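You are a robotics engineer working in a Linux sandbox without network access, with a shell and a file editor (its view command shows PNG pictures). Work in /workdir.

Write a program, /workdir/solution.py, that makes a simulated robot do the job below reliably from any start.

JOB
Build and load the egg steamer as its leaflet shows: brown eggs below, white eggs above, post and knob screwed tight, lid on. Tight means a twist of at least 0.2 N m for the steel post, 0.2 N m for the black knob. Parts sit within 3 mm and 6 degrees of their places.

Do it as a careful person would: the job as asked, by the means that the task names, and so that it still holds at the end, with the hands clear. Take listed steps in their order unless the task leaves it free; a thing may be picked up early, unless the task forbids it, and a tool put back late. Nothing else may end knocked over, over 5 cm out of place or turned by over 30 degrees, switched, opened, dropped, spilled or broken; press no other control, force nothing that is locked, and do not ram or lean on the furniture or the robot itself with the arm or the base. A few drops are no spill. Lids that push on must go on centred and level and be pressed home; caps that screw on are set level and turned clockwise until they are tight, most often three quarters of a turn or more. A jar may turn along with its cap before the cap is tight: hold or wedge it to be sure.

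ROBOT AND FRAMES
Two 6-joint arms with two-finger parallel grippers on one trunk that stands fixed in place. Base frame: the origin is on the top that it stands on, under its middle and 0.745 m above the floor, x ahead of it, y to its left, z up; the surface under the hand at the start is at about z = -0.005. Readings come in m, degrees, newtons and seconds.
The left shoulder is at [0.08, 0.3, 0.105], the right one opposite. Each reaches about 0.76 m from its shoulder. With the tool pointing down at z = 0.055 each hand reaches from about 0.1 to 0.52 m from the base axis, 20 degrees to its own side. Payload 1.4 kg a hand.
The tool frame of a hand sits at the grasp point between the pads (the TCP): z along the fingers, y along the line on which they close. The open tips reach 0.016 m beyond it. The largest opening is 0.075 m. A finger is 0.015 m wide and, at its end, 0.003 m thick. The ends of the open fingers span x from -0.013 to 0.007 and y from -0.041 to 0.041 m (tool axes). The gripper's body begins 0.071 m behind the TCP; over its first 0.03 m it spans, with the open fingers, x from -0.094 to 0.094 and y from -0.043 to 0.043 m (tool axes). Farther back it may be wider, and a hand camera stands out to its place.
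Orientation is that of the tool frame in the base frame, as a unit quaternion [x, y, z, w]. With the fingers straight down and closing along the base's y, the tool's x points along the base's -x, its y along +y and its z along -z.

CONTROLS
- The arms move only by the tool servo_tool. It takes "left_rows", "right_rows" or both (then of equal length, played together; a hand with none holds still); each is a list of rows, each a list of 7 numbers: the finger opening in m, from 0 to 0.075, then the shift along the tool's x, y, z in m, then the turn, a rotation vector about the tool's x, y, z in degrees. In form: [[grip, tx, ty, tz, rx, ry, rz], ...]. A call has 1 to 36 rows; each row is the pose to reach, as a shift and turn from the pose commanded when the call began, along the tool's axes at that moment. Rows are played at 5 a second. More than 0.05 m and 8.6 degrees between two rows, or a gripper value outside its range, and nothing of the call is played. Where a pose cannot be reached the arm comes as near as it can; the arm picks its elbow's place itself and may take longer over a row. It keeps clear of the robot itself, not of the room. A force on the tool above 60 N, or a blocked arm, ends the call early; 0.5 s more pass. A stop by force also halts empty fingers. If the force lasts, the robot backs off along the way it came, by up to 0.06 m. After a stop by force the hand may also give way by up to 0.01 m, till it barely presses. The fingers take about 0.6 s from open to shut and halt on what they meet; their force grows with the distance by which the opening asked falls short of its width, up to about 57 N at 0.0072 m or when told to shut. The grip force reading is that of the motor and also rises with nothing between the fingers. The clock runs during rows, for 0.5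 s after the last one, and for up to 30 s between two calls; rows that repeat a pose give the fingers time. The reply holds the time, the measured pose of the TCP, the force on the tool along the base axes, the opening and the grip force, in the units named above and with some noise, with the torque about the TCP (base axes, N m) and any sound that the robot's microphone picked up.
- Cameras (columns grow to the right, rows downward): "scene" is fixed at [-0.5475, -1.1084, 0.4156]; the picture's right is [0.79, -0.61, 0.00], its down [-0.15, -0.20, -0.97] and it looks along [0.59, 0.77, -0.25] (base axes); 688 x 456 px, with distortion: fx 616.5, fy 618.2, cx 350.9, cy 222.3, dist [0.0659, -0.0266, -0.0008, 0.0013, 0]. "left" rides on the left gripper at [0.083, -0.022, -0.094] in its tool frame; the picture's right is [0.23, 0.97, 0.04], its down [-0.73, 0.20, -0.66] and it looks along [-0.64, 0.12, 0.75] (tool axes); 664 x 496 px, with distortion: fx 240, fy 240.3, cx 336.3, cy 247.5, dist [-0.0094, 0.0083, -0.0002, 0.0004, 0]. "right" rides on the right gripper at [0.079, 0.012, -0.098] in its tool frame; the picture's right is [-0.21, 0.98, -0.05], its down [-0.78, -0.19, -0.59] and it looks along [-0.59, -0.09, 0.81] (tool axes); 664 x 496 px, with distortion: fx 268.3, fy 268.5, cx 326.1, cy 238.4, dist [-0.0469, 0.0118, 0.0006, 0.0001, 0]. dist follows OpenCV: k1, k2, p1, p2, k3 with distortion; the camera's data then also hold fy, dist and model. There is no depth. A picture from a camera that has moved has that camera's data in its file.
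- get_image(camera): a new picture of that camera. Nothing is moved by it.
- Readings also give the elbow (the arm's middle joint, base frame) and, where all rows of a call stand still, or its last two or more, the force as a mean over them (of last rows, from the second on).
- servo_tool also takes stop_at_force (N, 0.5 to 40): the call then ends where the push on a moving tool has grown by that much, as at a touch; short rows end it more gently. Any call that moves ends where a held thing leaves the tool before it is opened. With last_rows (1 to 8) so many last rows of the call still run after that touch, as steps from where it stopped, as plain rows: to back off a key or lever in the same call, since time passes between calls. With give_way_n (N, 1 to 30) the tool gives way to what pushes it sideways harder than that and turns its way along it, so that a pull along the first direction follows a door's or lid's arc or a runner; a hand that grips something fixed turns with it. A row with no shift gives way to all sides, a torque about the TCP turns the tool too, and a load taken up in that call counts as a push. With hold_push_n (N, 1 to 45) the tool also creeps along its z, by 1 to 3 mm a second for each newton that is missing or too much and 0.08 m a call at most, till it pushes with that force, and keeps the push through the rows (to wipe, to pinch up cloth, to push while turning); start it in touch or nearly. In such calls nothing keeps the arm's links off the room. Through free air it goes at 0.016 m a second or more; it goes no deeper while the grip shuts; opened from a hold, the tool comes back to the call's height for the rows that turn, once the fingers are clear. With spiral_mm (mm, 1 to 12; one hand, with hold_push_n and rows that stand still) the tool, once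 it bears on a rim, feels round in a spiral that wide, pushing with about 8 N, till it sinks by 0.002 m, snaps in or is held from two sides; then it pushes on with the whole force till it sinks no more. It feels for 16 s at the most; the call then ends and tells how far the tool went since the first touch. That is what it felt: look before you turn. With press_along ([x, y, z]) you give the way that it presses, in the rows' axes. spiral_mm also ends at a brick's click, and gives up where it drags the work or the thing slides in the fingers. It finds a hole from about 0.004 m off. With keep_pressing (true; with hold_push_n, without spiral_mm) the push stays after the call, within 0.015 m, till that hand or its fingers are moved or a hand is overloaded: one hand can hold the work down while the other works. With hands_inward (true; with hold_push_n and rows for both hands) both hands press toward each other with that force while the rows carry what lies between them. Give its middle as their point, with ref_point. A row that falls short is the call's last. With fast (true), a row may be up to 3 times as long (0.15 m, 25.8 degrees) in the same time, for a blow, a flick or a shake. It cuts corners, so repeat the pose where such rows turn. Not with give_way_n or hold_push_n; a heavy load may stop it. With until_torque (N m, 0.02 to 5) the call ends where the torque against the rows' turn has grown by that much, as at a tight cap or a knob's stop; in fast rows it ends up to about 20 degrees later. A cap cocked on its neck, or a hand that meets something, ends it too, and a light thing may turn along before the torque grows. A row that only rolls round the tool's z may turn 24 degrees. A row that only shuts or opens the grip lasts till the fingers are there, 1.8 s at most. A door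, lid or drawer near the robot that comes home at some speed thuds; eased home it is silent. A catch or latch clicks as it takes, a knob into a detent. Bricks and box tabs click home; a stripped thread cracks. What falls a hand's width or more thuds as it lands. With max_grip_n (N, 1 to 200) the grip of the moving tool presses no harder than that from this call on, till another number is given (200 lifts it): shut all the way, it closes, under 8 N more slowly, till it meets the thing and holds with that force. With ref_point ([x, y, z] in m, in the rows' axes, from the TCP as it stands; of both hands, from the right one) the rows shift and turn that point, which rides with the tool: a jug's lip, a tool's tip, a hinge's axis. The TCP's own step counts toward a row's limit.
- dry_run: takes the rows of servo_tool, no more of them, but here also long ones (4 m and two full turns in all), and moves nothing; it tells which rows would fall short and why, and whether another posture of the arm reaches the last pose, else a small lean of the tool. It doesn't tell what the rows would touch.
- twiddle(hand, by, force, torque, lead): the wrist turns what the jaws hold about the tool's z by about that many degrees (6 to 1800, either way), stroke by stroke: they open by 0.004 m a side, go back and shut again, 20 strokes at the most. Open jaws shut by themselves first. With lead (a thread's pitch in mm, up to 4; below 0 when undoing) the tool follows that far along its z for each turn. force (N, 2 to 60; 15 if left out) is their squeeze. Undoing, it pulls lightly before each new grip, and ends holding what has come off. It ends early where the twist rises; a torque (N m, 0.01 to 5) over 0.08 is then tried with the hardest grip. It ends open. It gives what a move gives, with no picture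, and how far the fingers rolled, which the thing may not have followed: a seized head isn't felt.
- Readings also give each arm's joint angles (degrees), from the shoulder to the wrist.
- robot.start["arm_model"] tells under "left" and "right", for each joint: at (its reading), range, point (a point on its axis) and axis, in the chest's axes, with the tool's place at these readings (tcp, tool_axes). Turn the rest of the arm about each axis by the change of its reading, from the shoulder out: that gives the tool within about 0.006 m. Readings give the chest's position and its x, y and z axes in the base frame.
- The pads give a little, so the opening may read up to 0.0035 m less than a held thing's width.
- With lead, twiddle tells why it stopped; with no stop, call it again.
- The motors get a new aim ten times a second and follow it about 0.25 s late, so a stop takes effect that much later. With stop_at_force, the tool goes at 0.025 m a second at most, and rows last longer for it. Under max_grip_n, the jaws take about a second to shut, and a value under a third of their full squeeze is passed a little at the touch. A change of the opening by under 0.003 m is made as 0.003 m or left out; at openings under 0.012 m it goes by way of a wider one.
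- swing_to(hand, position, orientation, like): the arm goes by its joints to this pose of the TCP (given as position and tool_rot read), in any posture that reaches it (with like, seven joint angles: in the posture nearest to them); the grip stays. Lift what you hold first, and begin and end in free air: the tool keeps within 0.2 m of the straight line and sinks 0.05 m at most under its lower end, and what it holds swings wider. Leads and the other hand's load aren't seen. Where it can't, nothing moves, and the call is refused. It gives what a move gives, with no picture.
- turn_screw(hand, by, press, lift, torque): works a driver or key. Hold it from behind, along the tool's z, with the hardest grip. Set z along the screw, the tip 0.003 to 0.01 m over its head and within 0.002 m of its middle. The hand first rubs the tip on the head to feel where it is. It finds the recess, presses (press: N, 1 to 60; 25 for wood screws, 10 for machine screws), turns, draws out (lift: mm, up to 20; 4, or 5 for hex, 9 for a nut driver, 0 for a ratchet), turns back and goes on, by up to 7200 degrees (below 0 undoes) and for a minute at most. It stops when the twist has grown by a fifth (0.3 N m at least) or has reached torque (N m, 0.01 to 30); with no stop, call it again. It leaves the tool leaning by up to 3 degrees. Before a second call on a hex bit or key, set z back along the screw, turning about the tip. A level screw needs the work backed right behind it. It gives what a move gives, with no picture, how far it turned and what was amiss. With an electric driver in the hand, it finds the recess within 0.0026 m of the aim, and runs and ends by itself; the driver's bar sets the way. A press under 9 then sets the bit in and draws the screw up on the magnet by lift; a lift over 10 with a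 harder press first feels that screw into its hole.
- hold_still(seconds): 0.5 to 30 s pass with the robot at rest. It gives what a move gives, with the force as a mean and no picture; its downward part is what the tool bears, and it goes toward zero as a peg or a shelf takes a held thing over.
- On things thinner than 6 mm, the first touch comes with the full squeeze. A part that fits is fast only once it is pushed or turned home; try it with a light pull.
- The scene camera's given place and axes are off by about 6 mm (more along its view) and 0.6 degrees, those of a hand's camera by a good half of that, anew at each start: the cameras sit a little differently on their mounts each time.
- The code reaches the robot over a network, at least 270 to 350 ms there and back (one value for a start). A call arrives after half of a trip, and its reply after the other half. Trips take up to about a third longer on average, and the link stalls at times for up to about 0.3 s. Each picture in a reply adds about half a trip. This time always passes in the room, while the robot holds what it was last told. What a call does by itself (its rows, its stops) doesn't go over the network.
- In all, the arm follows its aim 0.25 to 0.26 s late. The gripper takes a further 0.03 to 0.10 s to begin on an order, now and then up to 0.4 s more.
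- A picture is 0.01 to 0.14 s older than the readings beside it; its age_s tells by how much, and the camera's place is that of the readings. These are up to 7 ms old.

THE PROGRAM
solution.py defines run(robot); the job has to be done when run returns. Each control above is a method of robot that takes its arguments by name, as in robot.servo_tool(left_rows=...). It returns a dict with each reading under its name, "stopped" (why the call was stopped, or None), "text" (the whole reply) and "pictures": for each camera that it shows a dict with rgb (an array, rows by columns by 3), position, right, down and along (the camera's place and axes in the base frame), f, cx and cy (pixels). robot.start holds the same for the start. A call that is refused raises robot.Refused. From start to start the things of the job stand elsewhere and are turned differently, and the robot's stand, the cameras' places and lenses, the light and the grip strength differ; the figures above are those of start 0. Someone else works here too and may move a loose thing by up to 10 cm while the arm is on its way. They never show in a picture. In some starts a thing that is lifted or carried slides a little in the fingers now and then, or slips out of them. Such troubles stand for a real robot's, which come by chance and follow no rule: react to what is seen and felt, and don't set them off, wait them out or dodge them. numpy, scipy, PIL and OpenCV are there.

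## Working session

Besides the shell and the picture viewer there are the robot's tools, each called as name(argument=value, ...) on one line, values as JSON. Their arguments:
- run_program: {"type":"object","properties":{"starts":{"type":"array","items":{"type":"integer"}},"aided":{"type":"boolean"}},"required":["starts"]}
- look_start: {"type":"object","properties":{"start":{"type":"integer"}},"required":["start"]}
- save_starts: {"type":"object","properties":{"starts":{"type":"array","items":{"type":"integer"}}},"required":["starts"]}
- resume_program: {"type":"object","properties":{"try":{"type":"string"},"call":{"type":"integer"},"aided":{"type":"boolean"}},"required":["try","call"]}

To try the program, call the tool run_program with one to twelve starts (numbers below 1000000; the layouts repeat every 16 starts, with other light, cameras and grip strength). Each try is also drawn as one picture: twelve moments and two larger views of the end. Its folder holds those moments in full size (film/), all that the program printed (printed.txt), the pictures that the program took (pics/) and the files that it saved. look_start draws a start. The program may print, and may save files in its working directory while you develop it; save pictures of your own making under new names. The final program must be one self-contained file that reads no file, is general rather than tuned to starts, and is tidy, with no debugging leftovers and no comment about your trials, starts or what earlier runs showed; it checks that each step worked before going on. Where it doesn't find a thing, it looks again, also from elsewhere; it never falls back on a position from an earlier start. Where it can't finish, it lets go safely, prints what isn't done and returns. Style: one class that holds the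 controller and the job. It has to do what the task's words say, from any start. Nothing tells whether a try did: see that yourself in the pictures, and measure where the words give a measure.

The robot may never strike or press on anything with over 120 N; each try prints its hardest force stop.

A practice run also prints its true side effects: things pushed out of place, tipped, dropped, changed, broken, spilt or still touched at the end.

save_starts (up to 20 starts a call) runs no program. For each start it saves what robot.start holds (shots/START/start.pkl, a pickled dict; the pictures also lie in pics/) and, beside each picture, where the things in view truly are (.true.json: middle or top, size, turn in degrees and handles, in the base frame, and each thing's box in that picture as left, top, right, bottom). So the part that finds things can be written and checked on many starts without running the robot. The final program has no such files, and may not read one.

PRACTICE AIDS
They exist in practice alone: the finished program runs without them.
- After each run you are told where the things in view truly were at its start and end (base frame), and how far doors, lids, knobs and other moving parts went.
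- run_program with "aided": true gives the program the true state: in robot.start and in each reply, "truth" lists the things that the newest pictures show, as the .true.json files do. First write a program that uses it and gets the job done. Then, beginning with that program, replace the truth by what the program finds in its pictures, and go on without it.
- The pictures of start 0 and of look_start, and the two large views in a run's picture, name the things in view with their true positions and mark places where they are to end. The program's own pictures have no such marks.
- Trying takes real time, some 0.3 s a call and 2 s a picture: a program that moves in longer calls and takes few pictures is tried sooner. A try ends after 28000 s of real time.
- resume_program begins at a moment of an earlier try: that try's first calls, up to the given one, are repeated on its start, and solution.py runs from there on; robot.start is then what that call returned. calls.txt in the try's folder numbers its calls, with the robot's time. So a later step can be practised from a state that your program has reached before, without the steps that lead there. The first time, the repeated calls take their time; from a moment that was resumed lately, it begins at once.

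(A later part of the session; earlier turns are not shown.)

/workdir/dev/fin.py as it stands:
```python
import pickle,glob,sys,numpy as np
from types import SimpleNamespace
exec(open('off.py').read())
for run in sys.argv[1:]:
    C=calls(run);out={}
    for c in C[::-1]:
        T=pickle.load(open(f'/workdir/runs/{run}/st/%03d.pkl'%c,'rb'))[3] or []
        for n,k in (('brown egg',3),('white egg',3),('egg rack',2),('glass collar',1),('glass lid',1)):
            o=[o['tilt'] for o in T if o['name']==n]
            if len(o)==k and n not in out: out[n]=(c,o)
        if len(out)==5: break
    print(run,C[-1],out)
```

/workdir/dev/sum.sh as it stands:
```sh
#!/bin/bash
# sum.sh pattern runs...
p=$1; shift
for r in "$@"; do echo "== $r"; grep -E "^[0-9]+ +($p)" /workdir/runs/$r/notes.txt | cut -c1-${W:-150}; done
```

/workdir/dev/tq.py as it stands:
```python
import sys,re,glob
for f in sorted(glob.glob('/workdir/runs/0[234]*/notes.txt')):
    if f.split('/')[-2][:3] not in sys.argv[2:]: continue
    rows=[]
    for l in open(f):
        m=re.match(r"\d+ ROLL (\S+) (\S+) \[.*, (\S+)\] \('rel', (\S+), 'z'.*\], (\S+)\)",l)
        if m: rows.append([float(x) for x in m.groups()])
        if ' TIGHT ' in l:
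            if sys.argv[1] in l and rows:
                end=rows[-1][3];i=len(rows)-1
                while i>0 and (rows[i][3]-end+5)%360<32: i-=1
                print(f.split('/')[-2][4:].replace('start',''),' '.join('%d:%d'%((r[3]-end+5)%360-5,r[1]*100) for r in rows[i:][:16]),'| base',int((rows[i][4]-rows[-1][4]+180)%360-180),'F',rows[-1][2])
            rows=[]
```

run_program(starts=[302,300,403,404,406,409], aided=true)

```text
start 302: the program ran to its end; ended at 1712 s after 743 calls; force stops 0; side effects: none; picture: runs/051_start302/film.png
truly, at the start (base frame, m): steamer base middle [0.259, 0.195, 0.031], turned 175.0 degrees; egg rack middle [0.299, -0.008, 0.008], turned 2.0 degrees; glass collar middle [0.494, 0.124, 0.041], turned -22.0 degrees; egg rack middle [0.659, 0.42, 0.008], turned -38.0 degrees; glass lid middle [0.457, -0.11, 0.042], turned 63.0 degrees; brown egg middle [0.505, 0.562, 0.029], turned 174.0 degrees; brown egg middle [0.239, 0.493, 0.029], turned 178.0 degrees; brown egg middle [0.342, 0.364, 0.036], turned -104.0 degrees; white egg middle [0.558, 0.284, 0.029], turned 9.0 degrees; white egg middle [0.239, 0.41, 0.029], turned -6.0 degrees; white egg middle [0.49, 0.339, 0.029], turned 15.0 degrees; steel post middle [0.169, -0.011, 0.01], turned 170.0 degrees; black knob middle [0.132, -0.186, 0.013], turned -38.0 degrees; purple topping pot middle [0.298, -0.303, 0.024], turned 26.0 degrees; bamboo turntable middle [0.411, -0.457, 0.016], turned -117.0 degrees; yellow topping pot middle [0.195, -0.217, 0.024], turned 47.0 degrees
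truly, at the end (base frame, m): steamer base middle [0.27, 0.181, 0.031], turned 56.0 degrees; egg rack middle [0.27, 0.181, 0.043], turned -64.0 degrees; glass collar middle [0.269, 0.181, 0.075], turned -40.0 degrees; egg rack middle [0.271, 0.18, 0.117], turned -66.0 degrees; glass lid middle [0.268, 0.181, 0.153], turned 86.0 degrees; white egg middle [0.234, 0.164, 0.13], turned 22.0 degrees; white egg middle [0.303, 0.157, 0.13], turned -96.0 degrees; white egg middle [0.275, 0.22, 0.13], turned -51.0 degrees; black knob middle [0.27, 0.181, 0.139], turned -165.0 degrees; green topping pot middle [0.138, -0.493, 0.024], turned 111.0 degrees; blue topping pot middle [0.23, -0.462, 0.024], turned 80.0 degrees; red topping pot middle [0.17, -0.342, 0.024], turned 68.0 degrees; carousel base middle [0.197, -0.576, 0.035], turned -102.0 degrees; purple topping pot middle [0.298, -0.303, 0.024], turned 26.0 degrees; yellow topping pot middle [0.195, -0.217, 0.024], turned 47.0 degrees; egg holder middle [0.395, 0.427, 0.008], turned -104.0 degrees

start 300: the program ran to its end; ended at 2372 s after 1027 calls; force stops 0; side effects: none; picture: runs/051_start300/film.png
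truly, at the start (base frame, m): steamer base middle [0.196, -0.355, 0.026], turned -108.0 degrees; egg rack middle [0.09, -0.556, 0.005], turned -178.0 degrees; glass collar middle [0.347, -0.504, 0.035], turned -180.0 degrees; egg rack middle [0.437, -0.03, 0.005], turned -16.0 degrees; glass lid middle [0.381, -0.225, 0.036], turned 8.0 degrees; brown egg middle [0.407, 0.121, 0.024], turned -22.0 degrees; brown egg middle [0.024, -0.12, 0.024], turned -112.0 degrees; brown egg middle [0.147, -0.099, 0.024], turned -179.0 degrees; white egg middle [0.099, 0.02, 0.024], turned 22.0 degrees; white egg middle [0.194, 0.226, 0.024], turned 116.0 degrees; white egg middle [0.202, -0.217, 0.024], turned -21.0 degrees; steel post middle [0.232, -0.521, 0.007], turned -107.0 degrees; black knob middle [0.196, -0.606, 0.01], turned -40.0 degrees; egg steamer leaflet middle [0.609, -0.298, 0.134], turned -96.0 degrees; egg holder middle [0.266, 0.029, 0.005], turned -95.0 degrees
truly, at the end (base frame, m): steamer base middle [0.196, -0.355, 0.026], turned -109.0 degrees; egg rack middle [0.196, -0.356, 0.037], turned -169.0 degrees; glass collar middle [0.196, -0.356, 0.066], turned -163.0 degrees; egg rack middle [0.196, -0.355, 0.103], turned 61.0 degrees; glass lid middle [0.195, -0.355, 0.135], turned -1.0 degrees; brown egg middle [0.189, -0.32, 0.049], turned 120.0 degrees; brown egg middle [0.23, -0.368, 0.049], turned 162.0 degrees; brown egg middle [0.169, -0.379, 0.049], turned 121.0 degrees; white egg middle [0.195, -0.319, 0.115], turned -22.0 degrees; white egg middle [0.165, -0.374, 0.115], turned 60.0 degrees; white egg middle [0.228, -0.372, 0.115], turned -60.0 degrees; steel post middle [0.196, -0.355, 0.082], turned 145.0 degrees; black knob middle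 [0.196, -0.355, 0.123], turned 117.0 degrees; yellow topping pot middle [0.103, -0.704, 0.022], turned 41.0 degrees; purple topping pot middle [0.222, -0.709, 0.022], turned 31.0 degrees; red topping pot middle [0.086, -0.771, 0.022], turned 51.0 degrees

start 403: the program ran to its end; ended at 2362 s after 977 calls; force stops 0; side effects: none; picture: runs/051_start403/film.png
truly, at the start (base frame, m): steamer base middle [0.212, -0.042, 0.022], turned -42.0 degrees; egg rack middle [0.25, -0.307, 0.001], turned -88.0 degrees; glass collar middle [0.459, -0.336, 0.032], turned 69.0 degrees; egg rack middle [0.484, 0.066, 0.001], turned 16.0 degrees; glass lid middle [0.45, -0.113, 0.033], turned -178.0 degrees; brown egg middle [0.325, 0.311, 0.021], turned 76.0 degrees; brown egg middle [0.485, 0.223, 0.021], turned -109.0 degrees; brown egg middle [0.345, 0.081, 0.027], turned 18.0 degrees; white egg middle [0.141, -0.271, 0.018], turned -177.0 degrees; white egg middle [0.196, 0.147, 0.021], turned 179.0 degrees; white egg middle [0.278, 0.086, 0.027], turned 158.0 degrees; steel post middle [0.263, -0.467, 0.003], turned -53.0 degrees; black knob middle [0.203, -0.163, 0.006], turned 110.0 degrees; egg holder middle [0.316, 0.151, 0.002], turned -94.0 degrees; purple topping pot middle [0.294, -0.563, 0.019], turned 125.0 degrees; yellow topping pot middle [0.208, -0.511, 0.019], turned 35.0 degrees
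truly, at the end (base frame, m): steamer base middle [0.212, -0.041, 0.022], turned -42.0 degrees; egg rack middle [0.211, -0.042, 0.034], turned 18.0 degrees; glass collar middle [0.212, -0.041, 0.063], turned 129.0 degrees; egg rack middle [0.212, -0.042, 0.101], turned 8.0 degrees; glass lid middle [0.45, -0.113, 0.033], turned -178.0 degrees; brown egg middle [0.175, -0.034, 0.046], turned -12.0 degrees; brown egg middle [0.223, -0.077, 0.047], turned 16.0 degrees; white egg middle [0.141, -0.271, 0.018], turned -177.0 degrees; white egg middle [0.178, -0.028, 0.114], turned -141.0 degrees; white egg middle [0.241, -0.019, 0.114], turned 133.0 degrees; black knob middle [0.212, -0.041, 0.121], turned -60.0 degrees; yellow topping pot middle [0.208, -0.511, 0.019], turned 35.0 degrees; purple topping pot middle [0.294, -0.563, 0.019], turned 125.0 degrees; red topping pot middle [0.212, -0.674, 0.019], turned 58.0 degrees; green topping pot middle [0.219, -0.721, 0.019], turned 87.0 degrees; blue topping pot middle [0.281, -0.714, 0.019], turned 42.0 degrees
Trouble: neither hand can take the white egg
Trouble: neither hand can take the white egg
Trouble: neither hand can take the white egg
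Trouble: neither hand can take the white egg
Trouble: neither hand can take the white egg
FAILED a white egg

start 404: the program ran to its end; ended at 1851 s after 762 calls; force stops 0; side effects: none; picture: runs/051_start404/film.png
truly, at the start (base frame, m): steamer base middle [0.318, -0.086, 0.031], turned -75.0 degrees; egg rack middle [0.348, -0.307, 0.008], turned -171.0 degrees; glass collar middle [0.49, -0.08, 0.041], turned 115.0 degrees; egg rack middle [0.439, 0.177, 0.008], turned -157.0 degrees; glass lid middle [0.536, -0.315, 0.042], turned -167.0 degrees; brown egg middle [0.083, 0.114, 0.029], turned -104.0 degrees; brown egg middle [0.124, -0.034, 0.029], turned 128.0 degrees; brown egg middle [0.182, 0.347, 0.029], turned 149.0 degrees; white egg middle [0.283, 0.241, 0.036], turned 123.0 degrees; white egg middle [0.438, 0.324, 0.029], turned -154.0 degrees; white egg middle [0.172, 0.05, 0.029], turned 179.0 degrees; steel post middle [0.173, -0.206, 0.01], turned -69.0 degrees; black knob middle [0.197, -0.376, 0.013], turned 35.0 degrees; egg holder middle [0.259, 0.164, 0.009], turned -81.0 degrees; yellow topping pot middle [0.385, -0.518, 0.025], turned 102.0 degrees; purple topping pot middle [0.443, -0.601, 0.025], turned 67.0 degrees
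truly, at the end (base frame, m): steamer base middle [0.317, -0.086, 0.031], turned -76.0 degrees; egg rack middle [0.318, -0.087, 0.043], turned -136.0 degrees; glass collar middle [0.317, -0.087, 0.075], turned 133.0 degrees; egg rack middle [0.317, -0.087, 0.115], turned -148.0 degrees; glass lid middle [0.317, -0.087, 0.15], turned -128.0 degrees; brown egg middle [0.307, -0.125, 0.056], turned -146.0 degrees; brown egg middle [0.356, -0.078, 0.057], turned 81.0 degrees; brown egg middle [0.291, -0.059, 0.057], turned -126.0 degrees; white egg middle [0.354, -0.085, 0.128], turned 180.0 degrees; white egg middle [0.297, -0.054, 0.128], turned 160.0 degrees; white egg middle [0.299, -0.122, 0.129], turned 155.0 degrees; steel post middle [0.317, -0.086, 0.093], turned 20.0 degrees; black knob middle [0.317, -0.086, 0.137], turned 21.0 degrees; yellow topping pot middle [0.385, -0.518, 0.025], turned 102.0 degrees; red topping pot middle [0.331, -0.647, 0.025], turned 78.0 degrees; egg holder middle [0.259, 0.164, 0.009], turned -81.0 degrees

start 406: the program ran to its end; ended at 2097 s after 900 calls; force stops 0; side effects: none; picture: runs/051_start406/film.png
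truly, at the start (base frame, m): steamer base middle [0.285, -0.093, 0.025], turned -85.0 degrees; egg rack middle [0.266, -0.394, 0.003], turned -91.0 degrees; glass collar middle [0.47, -0.22, 0.035], turned 105.0 degrees; egg rack middle [0.413, 0.141, 0.003], turned 176.0 degrees; glass lid middle [0.447, -0.053, 0.036], turned 99.0 degrees; brown egg middle [0.415, 0.249, 0.023], turned -81.0 degrees; brown egg middle [0.34, 0.329, 0.023], turned -17.0 degrees; brown egg middle [0.077, 0.09, 0.023], turned -95.0 degrees; white egg middle [0.165, 0.309, 0.023], turned -166.0 degrees; white egg middle [0.336, 0.23, 0.023], turned -68.0 degrees; white egg middle [0.102, -0.117, 0.023], turned -68.0 degrees; steel post middle [0.626, -0.293, 0.005], turned 143.0 degrees; black knob middle [0.408, -0.375, 0.008], turned 44.0 degrees; egg holder middle [0.233, 0.159, 0.004], turned -79.0 degrees; purple topping pot middle [0.396, -0.56, 0.02], turned 79.0 degrees; yellow topping pot middle [0.297, -0.561, 0.02], turned 147.0 degrees
truly, at the end (base frame, m): steamer base middle [0.285, -0.093, 0.025], turned -85.0 degrees; egg rack middle [0.285, -0.094, 0.037], turned -27.0 degrees; glass collar middle [0.286, -0.093, 0.068], turned 117.0 degrees; egg rack middle [0.284, -0.093, 0.107], turned 89.0 degrees; glass lid middle [0.286, -0.094, 0.141], turned 78.0 degrees; brown egg middle [0.264, -0.062, 0.05], turned -117.0 degrees; brown egg middle [0.323, -0.091, 0.05], turned -87.0 degrees; brown egg middle [0.268, -0.128, 0.05], turned -160.0 degrees; white egg middle [0.266, -0.06, 0.12], turned 89.0 degrees; white egg middle [0.323, -0.094, 0.12], turned -63.0 degrees; white egg middle [0.264, -0.126, 0.12], turned -141.0 degrees; steel post middle [0.285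, -0.093, 0.085], turned 31.0 degrees; black knob middle [0.285, -0.093, 0.128], turned 37.0 degrees; yellow topping pot middle [0.297, -0.561, 0.02], turned 147.0 degrees; purple topping pot middle [0.396, -0.56, 0.02], turned 79.0 degrees; egg holder middle [0.233, 0.159, 0.004], turned -79.0 degrees
Trouble: the left hand did not get where it was sent

start 409: the program ran to its end; ended at 1822 s after 772 calls; force stops 0; side effects: none; picture: runs/051_start409/film.png
truly, at the start (base frame, m): steamer base middle [0.209, 0.04, 0.03], turned -12.0 degrees; egg rack middle [0.144, -0.14, 0.007], turned 126.0 degrees; glass collar middle [0.444, -0.209, 0.04], turned -78.0 degrees; egg rack middle [0.422, 0.285, 0.007], turned -72.0 degrees; glass lid middle [0.404, 0.096, 0.042], turned -146.0 degrees; brown egg middle [0.247, 0.509, 0.028], turned 22.0 degrees; brown egg middle [0.226, 0.189, 0.028], turned 3.0 degrees; brown egg middle [0.37, 0.48, 0.028], turned 52.0 degrees; white egg middle [0.114, 0.474, 0.028], turned 158.0 degrees; white egg middle [0.036, 0.166, 0.028], turned 109.0 degrees; white egg middle [0.251, 0.263, 0.036], turned -32.0 degrees; steel post middle [0.205, -0.259, 0.009], turned -15.0 degrees; black knob middle [0.487, -0.046, 0.012], turned 174.0 degrees; bamboo turntable middle [0.44, -0.404, 0.016], turned -22.0 degrees; egg holder middle [0.234, 0.345, 0.007], turned -105.0 degrees; purple topping pot middle [0.263, -0.444, 0.023], turned 54.0 degrees
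truly, at the end (base frame, m): steamer base middle [0.211, 0.043, 0.03], turned -20.0 degrees; egg rack middle [0.211, 0.043, 0.117], turned 86.0 degrees; glass collar middle [0.21, 0.042, 0.076], turned -12.0 degrees; egg rack middle [0.211, 0.043, 0.043], turned -140.0 degrees; glass lid middle [0.21, 0.043, 0.154], turned -136.0 degrees; brown egg middle [0.251, 0.051, 0.057], turned 19.0 degrees; white egg middle [0.251, 0.04, 0.131], turned 19.0 degrees; white egg middle [0.188, 0.01, 0.131], turned 13.0 degrees; white egg middle [0.194, 0.08, 0.131], turned -107.0 degrees; steel post middle [0.211, 0.043, 0.094], turned 14.0 degrees; black knob middle [0.211, 0.043, 0.14], turned -138.0 degrees; red topping pot middle [0.202, -0.476, 0.023], turned 103.0 degrees; purple topping pot middle [0.263, -0.444, 0.023], turned 54.0 degrees; egg holder middle [0.234, 0.345, 0.007], turned -105.0 degrees; green topping pot middle [0.225, -0.562, 0.023], turned 113.0 degrees; blue topping pot middle [0.289, -0.534, 0.023], turned 73.0 degrees
```

```bash
cd /workdir; export OMP_NUM_THREADS=1 OPENBLAS_NUM_THREADS=1; python3 dev/tq.py post 051; python3 dev/tq.py knob 051; cd dev; python3 fin.py 051_start{302,300,404,406,409} | cut -c1-100; W=140 ./sum.sh 'TROUBLE|STOPPED|RELOC|TIGHT|MOVED' 051_start{302,300,403,406}; cd ..; for r in 051_start300; do awk '/STEP tightening the post/{on=1} /STEP finding the lower/{on=0} on' runs/$r/notes.txt | grep -E "ROLL|TIGHT|STROKE|IDLE|SHUT" | tail -32 | sed -E "s/\('rel', /rel /; s/'z', /z /; s/'base', //; s/\.0([,)\]])/\1/g" | awk '{ if ($2=="ROLL") printf "%s:%s F%d r%s b%s | ", $3+0,$4,$7+0,$9+0,$NF+0; else printf "\n%s\n", substr($0,1,60)}'; echo; done
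```

```text
051_start302 738 {'brown egg': (738, [1, 0, 0]), 'white egg': (738, [0, 5, 1]), 'egg rack': (738, [0
051_start300 1021 {'brown egg': (1021, [0, 3, 1]), 'white egg': (1021, [2, 1, 2]), 'egg rack': (1021
051_start404 757 {'brown egg': (757, [2, 0, 2]), 'white egg': (757, [21, 0, 1]), 'egg rack': (757, [
051_start406 895 {'brown egg': (895, [2, 0, 0]), 'white egg': (895, [1, 0, 3]), 'egg rack': (895, [0
051_start409 767 {'brown egg': (767, [2, 0, 1]), 'white egg': (767, [1, 0, 1]), 'egg rack': (767, [0
== 051_start302
100 MOVED steel post [0.229, -0.077, 0.01] [ 3.  2. -1.] 92
297 MOVED egg rack [0.265, 0.199, 0.043] [ 2. -3.  0.] 0
312 MOVED steamer base [0.272, 0.181, 0.031] [-5. -2.  0.] 0
312 MOVED egg rack [0.272, 0.181, 0.043] [-5. -2.  0.] 0
312 MOVED steel post [0.272, 0.181, 0.094] [-5. -2.  0.] 0
313 TIGHT steel post 0.29
589 MOVED brown egg [0.241, 0.153, 0.057] [-3.  3.  0.] 0
591 MOVED brown egg [0.306, 0.162, 0.057] [-2. -3.  0.] 0
595 TIGHT black knob 0.31
== 051_start300
45 MOVED egg rack [0.09, -0.556, 0.005] [43. 51.  0.] 0
46 RELOCATE egg rack [  89.05 -554.81    1.65] 0
109 MOVED steel post [0.133, 0.089, 0.007] [ 1. -4. -1.] 92
428 TIGHT steel post 0.34
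854 TIGHT black knob 0.30
== 051_start403
132 MOVED egg rack [0.25, -0.307, 0.001] [-13. -49.   0.] 0
133 RELOCATE egg rack [ 249.99 -306.02   -0.7 ] 0
192 MOVED steel post [0.216, -0.393, 0.003] [ 3. -2.  0.] 92
343 TIGHT steel post 0.39
612 TIGHT black knob 0.31
733 RELOCATE white egg [ 140.92 -268.47   20.21] 0
743 TROUBLE neither hand can take the white egg 
794 RELOCATE white egg [ 140.72 -268.66   20.14] 1
802 TROUBLE neither hand can take the white egg 
845 RELOCATE white egg [ 140.72 -268.66   20.14] 2
853 TROUBLE neither hand can take the white egg 
912 RELOCATE white egg [ 141.15 -268.     20.19] 3
920 TROUBLE neither hand can take the white egg 
965 RELOCATE white egg [ 140.64 -268.68   19.49] 4
973 TROUBLE neither hand can take the white egg 
== 051_start406
83 MOVED glass collar [0.47, -0.22, 0.035] [2. 3. 0.] 0
303 TIGHT steel post 0.54
656 TIGHT black knob 0.30
781 TROUBLE the left hand did not get where it was sent 
21:0.02 F10 r72 b-108 | 42:0.01 F11 r51 b-108 | 63:0.02 F11 r31 b-108 | 84:0.03 F8 r10 b-108 | 96:-0.03 F9 r358 b-108 | 
382 SHUT 16.00 47.10 [ 0.08  0.22 -1.75]
21:0.01 F10 r338 b-108 | 42:0.03 F9 r317 b-108 | 63:0.00 F9 r296 b-108 | 84:0.13 F8 r279 b-108 | 89:0.10 F15 r279 b-108 | 94:0.15 F17 r279 b-108 | 96:0.14 F19 r278 b-108 | 
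396 SHUT 15.80 52.80 [-0.2  -0.5  -0.21]
5:0.00 F25 r278 b-108 | 10:0.13 F22 r278 b-108 | 15:0.05 F25 r278 b-108 | 20:0.02 F25 r278 b-108 | 25:0.21 F25 r278 b-108 | 30:0.23 F24 r275 b-108 | 35:0.29 F24 r273 b-108 | 40:0.35 F23 r271 b-108 | 45:0.15 F23 r271 b-108 | 50:0.12 F24 r271 b-108 | 
409 STROKE right 96.00 8.00

417 IDLE 0.04

421 SHUT 20.40 49.20 [-0.68 -0.42  0.39]
5:0.17 F17 r267 b-108 | 10:0.18 F21 r262 b-108 | 15:0.34 F23 r259 b-108 | 20:0.35 F24 r259 b-108 | 
428 TIGHT steel post 0.34
```

```bash
cd /workdir && sed -i 's#0\[234\]\*#0*#' dev/tq.py && python3 dev/tq.py post 051; python3 dev/tq.py knob 051;  for s in 404 302; do awk '/STEP standing the white/{on=1} on' runs/051_start$s/notes.txt | grep -E "EGGS|STEP|LEAN|PECKS|PICK|SEAT" | awk '{k=$6$7$8; if ($2!="EGGS") print substr($0,1,100); else if (k!=p) {print substr($0,1,32); p=k}}'; done
```

```text
300 37:0 20:13 20:10 20:15 19:14 19:0 19:13 19:5 19:2 19:21 16:23 14:28 12:35 12:15 12:12 8:17 | base 0 F 24.2
302 28:13 25:21 23:16 20:20 17:18 11:17 8:18 3:28 2:23 2:19 1:30 0:24 0:21 | base 29 F 35.0
403 36:1 16:11 11:9 8:22 3:39 0:54 | base 0 F 25.1
404 32:2 12:13 7:12 3:28 1:28 1:28 1:40 0:45 | base 1 F 34.0
406 38:3 18:17 15:24 13:27 12:26 10:35 10:24 10:22 10:14 10:22 10:23 10:5 10:26 10:26 9:14 6:12 | base 0 F 27.0
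409 34:5 14:3 2:18 2:18 0:35 0:30 | base 8 F 23.2
300 28:25 25:25 22:17 17:27 14:24 14:19 10:23 5:30 0:40 | base 0 F 25.0
302 9:20 7:23 5:28 3:28 3:25 3:30 2:31 0:35 | base 23 F 34.7
403 19:20 14:24 10:31 5:28 0:38 | base 0 F 26.7
404 22:14 17:18 13:20 9:28 5:34 0:37 | base 0 F 33.7
406 22:20 17:23 13:27 9:25 4:30 0:35 | base 0 F 29.7
409 24:12 19:19 15:28 10:21 7:28 5:30 1:35 0:35 | base 0 F 33.4
705 STEP standing the white eggs upright 1700.00 10:46:52 MB 321 cpu 156.11
706 EGGS [2, 0, 2] [0, 0, 1] [-1
717 LEAN [4 4 4 4] 0.2/0 1.0/0 0.2/1 ov 708
718 STEP the lid 1756.20 10:47:27 MB 321 cpu 160.02
718 PICK glass lid right 0.49 lean 40.00 
733 EGGS [2, 0, 2] [9, 0, 1] [-1
735 EGGS [2, 0, 2] [15, 0, 1] [-
736 EGGS [2, 0, 2] [17, 0, 1] [-
737 EGGS [2, 0, 2] [20, 0, 1] [-
744 EGGS [2, 0, 2] [21, 0, 1] [-
753 PECKS glass lid 1
757 SEAT glass lid True [-0.42 -0.31  0.11] 0.24
681 STEP standing the white eggs upright 1552.00 10:44:52 MB 323 cpu 149.19
682 EGGS [1, 0, 0] [0, 1, 1] [47
695 LEAN [0 3 4 4] 0.7/1 0.6/1 0.7/0 ov 683
696 STEP the lid 1612.80 10:45:28 MB 323 cpu 153.16
696 PICK glass lid left 0.53 lean 40.00 
716 EGGS [1, 0, 0] [0, 3, 1] [47
717 EGGS [1, 0, 0] [0, 4, 1] [47
734 EGGS [1, 0, 0] [0, 5, 1] [47
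734 PECKS glass lid 1
738 SEAT glass lid True [-0.72  0.2   0.6 ] 0.37
```

```bash
cd /workdir && awk '$1>=726 && $1<=756' runs/051_start404/notes.txt | grep -vE "EGGS|sight|est (white|egg rack|steamer)" | cut -c1-175; awk '$1>=712 && $1<=718' runs/051_start302/notes.txt | grep -vE "EGGS|sight|est (white|egg rack|steamer)" | cut -c1-175; grep -n "'lid'" -A 4 src/b_shapes.py | head -8
```

```text
726 approach [ 0.37 -0.08  0.95] dq [-0.05 -0.04 -0.11  0.02 -0.19 -0.23] sag [-0.05  0.27 -0.11 -0.17 -0.34  0.01] F [0.1, -0.2, 1.5]
727 look right [True]
727   est glass lid [ 535.21 -315.45   41.32] z0 0.5 tilt 0.0 true ([536.0, -315.0, 42.0], 0, -167.0, [0.0, 84.0])
728 approach [0.32 0.89 0.66] dq [ 0.14 -0.03 -0.06 -0.01  0.14  0.21] sag [-0.    0.3  -0.02 -0.19 -0.17  0.2 ] F [-2.3, 0.8, 1.1]
728 before [ 530.08 -314.25   83.37]
729 touch 28.50 6.50 [ 0.22 -0.71 -1.85]
730 squeeze 28.10 44.90 [ 0.22 -0.71 -1.85]
730 gripped 28.10 28.11 44.90
731 glide [-13.96   0.53 -20.06] dq [-0.01  0.88  1.53  1.9  -0.04  0.09] F [-4.3, 0.5, -8.2]
732 look right [True]
732   est glass lid [ 519.04 -314.76   47.68] z0 7.0 tilt 3.4 true ([518.0, -314.0, 47.0], 4, -167.0, [-1.0, 96.0])
732 path 0 1033.00 True True
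734 look right [True, None, None, None, True, True, True, True]
734   est glass lid [303.39 -95.95 191.55] z0 151.0 tilt 5.9 true ([304.0, -96.0, 192.0], 6, -128.0, [140.0, 243.0])
734   est glass collar [315.06 -85.29  75.78] z0 35.0 tilt 0.2 true ([317.0, -86.0, 75.0], 0, 133.0, [34.0, 115.0])
735 glide [ -3.63  -4.33 -16.78] dq [0.07 1.7  0.66 1.93 0.48 0.07] F [1.0, 0.1, -6.5]
736 approach [ -2.53  -4.98 -15.79] dq [-0.07  1.35  0.98  1.36  0.56 -0.17] sag [-0.    0.3  -0.02 -0.19 -0.17  0.2 ] F [0.0, 1.7, -5.7]
737 approach [-6.54 -3.34 -7.14] dq [-0.03  0.32  0.3   1.86 -0.58  0.18] sag [ 0.05 -0.84 -0.85 -1.34 -0.65  0.35] F [-0.6, 0.2, -5.2]
738 approach [-5.27 -4.47 -5.19] dq [-0.27  0.13  0.18  1.77 -0.49  0.11] sag [ 0.08 -1.11 -1.11 -2.   -0.16  0.19] F [0.3, 1.1, -3.2]
739 approach [-7.15 -3.83 -2.56] dq [ 0.36 -0.1  -0.17  2.15  0.18  0.06] sag [ 0.31 -1.22 -1.26 -2.    0.25  0.1 ] F [-0.9, 0.3, -5.6]
740 approach [-5.5  -4.44 -4.49] dq [ 0.02  0.23 -0.12  2.07  0.01  0.  ] sag [ 0.01 -1.14 -1.12 -2.    0.1   0.05] F [-0.5, 0.5, -5.0]
741 glide [-4.52 -3.55 -6.17] dq [ 0.08  0.42  0.13  1.63  0.08 -0.03] F [4.3, 2.3, -3.0]
742 approach [-4.12 -3.59 -1.67] dq [ 0.11 -0.02 -0.21  1.6   0.31  0.1 ] sag [-0.01 -1.33 -1.02 -2.    0.09  0.05] F [0.5, 1.0, -5.4]
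743 approach [-3.   -4.67 -2.46] dq [-0.47 -0.28  0.32  1.03 -0.44 -0.37] sag [-0.11 -1.32 -0.84 -2.   -0.17 -0.04] F [-0.8, 0.1, -3.2]
744 approach [-3.15 -1.18 -2.55] dq [0.3  0.07 0.1  0.8  0.3  0.29] sag [ 0.29 -1.09 -1.11 -2.    0.2   0.28] F [0.3, 1.0, -4.1]
745 approach [-4.03 -2.08 -2.39] dq [ 0.26  0.17 -0.2   1.4   0.18 -0.05] sag [ 0.03 -1.15 -1.19 -2.   -0.05  0.03] F [-0.9, 0.4, -5.4]
746 approach [-3.67 -5.55 -2.  ] dq [-0.48 -0.04 -0.2   1.81 -0.35 -0.28] sag [-0.19 -1.29 -1.02 -2.   -0.2   0.07] F [1.1, 2.3, -2.5]
747 look right [True, None, None, None, True]
747   est glass lid [310.5  -91.08 158.61] z0 117.8 tilt 1.0 true ([311.0, -91.0, 158.0], 1, -127.0, [115.0, 202.0])
747   est glass collar [317.33 -86.19  75.79] z0 35.0 tilt 0.2 true ([318.0, -86.0, 75.0], 0, 133.0, [34.0, 115.0])
748 approach [-5.4  -3.72 -1.3 ] dq [ 0.15 -0.5   0.25  1.31  0.18  0.26] sag [ 0.21 -1.26 -0.85 -2.    0.09  0.3 ] F [-0.1, 0.4, -3.2]
749 approach [-5.18 -3.31 -1.13] dq [ 0.14 -0.13 -0.22  1.71  0.08  0.16] sag [ 0.09 -0.83 -1.07 -2.   -0.06  0.08] F [-0.4, 0.1, -4.2]
750 approach [-5.08 -3.52 -1.35] dq [ 0.02 -0.15 -0.16  1.67 -0.13 -0.05] sag [-0.03 -0.72 -0.88 -2.   -0.13 -0.06] F [-2.1, -0.6, -3.2]
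751 approach [-4.88 -4.43 -1.32] dq [-0.05 -0.33  0.03  1.56  0.03 -0.01] sag [-0.05 -0.6  -0.75 -2.   -0.02 -0.01] F [-0.6, 0.0, 0.5]
752 approach [-5.28 -3.1  -1.13] dq [ 0.19 -0.12 -0.23  1.71  0.11  0.2 ] sag [-0.01 -0.32 -0.77 -2.   -0.04  0.  ] F [0.4, 0.8, 3.2]
753 approach [-0.59 -0.77  0.04] dq [-0.    0.21 -0.38  0.63  0.06 -0.07] sag [-0.17 -0.22 -0.58 -2.   -0.13 -0.17] F [-0.7, 0.1, -0.7]
753 PECKS glass lid 1
756 glide [6.63 4.44 7.4 ] dq [-0.15 -0.31 -0.18 -2.22 -0.07 -0.06] F [-3.8, -1.8, -4.5]
712 glide [ -6.68   5.56 -22.35] dq [-0.18  1.28  1.36  0.96 -0.25 -0.06] F [-4.8, 5.6, -7.5]
713 look left [True]
713   est glass lid [ 448.53 -104.15   45.45] z0 3.9 tilt 2.0 true ([449.0, -103.0, 45.0], 2, 63.0, [-2.0, 93.0])
713 path 0 1061.66 True True
715 look left [True, None, None, None, None, True, None, True]
715   est glass lid [257.48 184.87 201.02] z0 159.6 tilt 4.3 true ([259.0, 186.0, 201.0], 5, 86.0, [150.0, 253.0])
715   est glass collar [270.16 178.61  76.18] z0 34.6 tilt 0.0 true ([271.0, 180.0, 75.0], 0, -40.0, [34.0, 117.0])
716 glide [ -4.47   2.86 -12.15] dq [ 0.16  1.17  0.85  1.62  0.18 -0.02] F [2.2, -1.1, -2.6]
717 approach [ -4.12   1.72 -12.45] dq [-0.17  0.98  1.18  1.07  0.06  0.15] sag [-0.06  0.29  0.21 -0.19 -0.12  0.23] F [0.5, 1.5, -3.0]
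718 approach [-5.24  3.88 -6.75] dq [0.29 0.62 0.14 1.97 0.23 0.21] sag [ 0.09 -0.55 -0.8  -1.1  -0.17  0.11] F [0.3, 1.2, -5.7]
25:    'lid': dict(rings=[(70.7, -0.8, 44), (70.75, 9.6, 44), (63.9, 9.5, 44), (13.1, 64.3, 20), (13.2, 75.8, 20)],
26-                flanks=[(13.1, 65, 13.2, 75, 4), (66.6, 11, 67, 29, 3)],
27-                solids=[(67.5, 71, 0, 9.6), (63.8, 71, 7, 9.6), (0, 13.1, 64.3, 76.2), (0, 7, 58, 66)],
28-                glass=[(63.8, 66.6, 8, 34), (50, 60, 32, 44), (35, 47, 42, 53), (0, 30, 51, 61)]),
29-    'egg': dict(rings=[], flanks=[], solids=[(0, 18.5, -13, 10), (0, 13, -21, 19)]),
--
31:MIDDLE = {'base': 20, 'rack': 5, 'post': 35, 'knob': 12, 'collar': 38, 'lid': 38, 'egg': 0}
32:EXTENT = {'base': 90, 'rack': 60, 'post': 42, 'knob': 17, 'collar': 71, 'lid': 71, 'egg': 27}
```

```bash
cd /workdir; python3 - <<'E'
import re,glob,collections,numpy as np
D=collections.defaultdict(list)
for f in sorted(glob.glob('/workdir/runs/0[2-9]*/notes.txt')):
    if f.split('/')[-2][:3] not in ('029','032','038','043','051'): continue
    s=int(f.split('/')[-2].split('start')[1]);n=None;g=False;last=None
    for l in open(f):
        w=l.split()
        if len(w)<2: continue
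        if w[1]=='PICK': n=w[3]
        if w[1]=='gripped': g=True;last=None
        if g and w[1]=='glide':
            v=[float(x) for x in re.findall(r'-?\d+\.?\d*',l)];last=(v[3],v[-1])
        if g and w[1]=='look':
            g=False
            if last: D[n].append((s%16,s,*last))
for n in D:
    A=np.array(sorted(D[n]));print(n,len(A),np.percentile(A[:,2],[0,10,50,90,100]).round(1),np.percentile(A[:,3],[0,10,50,90,100]).round(1))
    if n in('lid','collar'): print(' '.join('%d/%d:%d,%.1f'%tuple(a) for a in A))
E
grep -n "weight" src/*.py | grep -v "weights\|^src/[ce]_[vf]"; grep -n "def find_path" -A 40 src/g_plan.py | cut -c1-140 | head -48
```

```text
rack 63 [-11.6  -8.4  -4.1  -1.2  -0. ] [-5.  -3.3 -2.7 -1.8 -0.4]
post 51 [-11.6  -4.   -2.2  -0.9   1. ] [-4.1 -3.8 -2.8 -2.2 -1.7]
egg 218 [-9.6 -5.8 -2.  -0.4  1.3] [-4.9 -3.8 -2.7 -1.7 -0.6]
collar 31 [-14.7 -13.3  -9.7  -4.3  -1. ] [-7.7 -6.7 -5.2 -3.8 -2.9]
0/64:-4,-4.5 1/65:-12,-7.0 2/66:-8,-3.6 2/98:-7,-4.4 3/403:-2,-2.9 4/84:-8,-5.2 4/404:-13,-5.7 5/101:-10,-5.5 6/406:-5,-4.8 6/406:-3,-6.7 7/71:-7,-4.0 7/103:-14,-3.8 7/103:-13,-5.9 8/72:-9,-4.7 8/104:-8,-6.2 9/73:-12,-7.7 9/409:-9,-5.2 11/75:-10,-4.7 11/75:-8,-5.8 11/91:-10,-6.7 12/76:-9,-6.2 12/92:-10,-5.2 12/108:0,-3.6 12/300:-11,-6.1 14/94:-12,-5.2 14/94:-10,-5.3 14/94:-9,-5.4 14/110:-10,-5.3 14/302:-13,-6.6 15/63:-8,-4.0 15/111:-6,-4.2
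knob 31 [-9.2 -8.4 -2.6 -0.6  0.6] [-3.5 -3.2 -2.  -1.4 -1. ]
lid 28 [-22.4 -20.6  -7.3  -3.5  -1.2] [-8.3 -7.9 -4.6 -3.4 -1.3]
0/64:-4,-4.5 1/65:-10,-5.3 2/66:-10,-4.3 2/98:-4,-4.7 2/98:-1,-2.6 4/84:-9,-4.1 4/404:-20,-8.2 5/101:-10,-5.6 6/406:-8,-4.2 7/71:-6,-3.9 7/103:-9,-6.2 7/103:-7,-4.8 8/72:-1,-3.9 8/104:-4,-4.2 9/73:-4,-5.7 9/409:-20,-5.4 11/75:-3,-4.1 11/91:-12,-7.8 12/76:-3,-3.5 12/92:-14,-8.0 12/108:-7,-5.1 12/300:-2,-4.3 14/94:-21,-8.3 14/94:-21,-6.0 14/110:-5,-3.3 14/302:-22,-7.5 15/63:-6,-3.9 15/111:-5,-1.3
src/c_work.py:22:def hold(points, depth, width, spare, force, weight, hover, entry, leeway=2.2):
src/c_work.py:24:    rough weight in newtons, and how high the hand hovers over a grasp and the part over its seat."""
src/c_work.py:26:                           weight=weight, hover=hover, entry=entry, leeway=leeway)
src/d_state.py:11:    """How far the joints give under the hand's weight without their motors noticing."""
src/f_move.py:73:        weight = load.hold.weight * self.scale ** 3 if load else 0
src/f_move.py:78:            torques = (weight - push) * J[2] + weight * np.cross(tool_at(hand, q)[:3, :3] @ centre, Z) @ J[3:]
src/h_handle.py:288:        heavy = plan.thing.hold.weight > 1
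93:    def find_path(self, hand, goal):
94-        """A smooth path of the joints that keeps its distance from everything, or as much of it as its ends allow."""
95-        start, load = self.q[hand], self.held(hand)
96-        others = [thing for thing in self.things if thing is not load]
97-
98-        def path(bows, count=44):
99-            s = np.linspace(0, 1, count)[:, None]
100-            return start + (goal - start) * s * s * (3 - 2 * s) + np.sin(np.pi * s * [1, 2, 3]) @ bows
101-
102-        def rate(bows):
103-            q = path(bows)
104-            points, radii = self.body(hand, q, max(self.opening[hand], self.jaws[hand]), load)
105-            hard = np.min([self.gap_to(others, points), points[..., 2] - self.table,
106-                           self.robot_gap(hand, q, points, self.q[OTHER[hand]])], 0)
107-            gaps = np.array([hard, self.clutter_gap(points), points[..., 2] - self.table - HEADROOM]) - radii
108-            ends = [gaps[:, [end]] - 2 + np.multiply.outer([0.25, 0.25, 0.5], np.linalg.norm(points - points[end], axis=2))
109-                    for end in (0, -1)]
110-            wanted = np.minimum(np.min(ends, 0), 26)
111-            crowding = (np.maximum(wanted - gaps, 0).max(2) ** 2).sum(1) @ [1, 0.3, 0.1]
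112-            safe = (gaps[0] > np.minimum(gaps[0, [0, -1]].min(0) - 2.5, 0.35 * wanted[0])).all()
113-            beyond = np.maximum(min(2, *leeway(q[[0, -1]])) - leeway(q), 0)
114-            length = np.linalg.norm(np.diff(points[:, [0, -5]], axis=0), axis=2).sum() + 60 * np.abs(np.diff(q, axis=0)).sum()
115-            return length + crowding + 30 * beyond.sum(), safe and beyond.max() < 1, crowding < 50
116-
117-        lifts = [np.outer([1, skew, 0.25], [0, -lift, -lift * share, 0, 0, 0]) * DEG
118-                 for lift in (4, 9, 16, 28) for share in (0, 1) for skew in (-0.4, 0, 0.4)] + [np.zeros((3, 6))]
119-        (cost, safe, roomy), bows = min(((rate(bows), bows) for bows in lifts), key=lambda trial: trial[0][0])
120-        for attempt in range(500):
121-            if safe and (roomy or attempt > 120):
122-                break
123-            nudge = np.outer(self.random.normal(size=3), self.random.normal(size=6) * [1, 1, 1, 2, 2, 2])
124-            trial = bows + nudge * (self.random.random(6) < 0.5) * self.random.choice([0.7, 2, 6]) * DEG
125-            rating = rate(trial)
126-            if rating[0] < cost:
127-                (cost, safe, roomy), bows = rating, trial
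128-        note('path', attempt, cost, safe, roomy)
129-        if not safe:
130-            raise RuntimeError(f'the {hand} arm has no free way')
131-        q = path(bows, 200)
132-        moves = np.hypot(np.linalg.norm(np.diff(tool_at(hand, q)[:, :3, 3], axis=0), axis=1) / 24,
133-                         np.linalg.norm(np.diff(q, axis=0), axis=1) / (9 * DEG))
```

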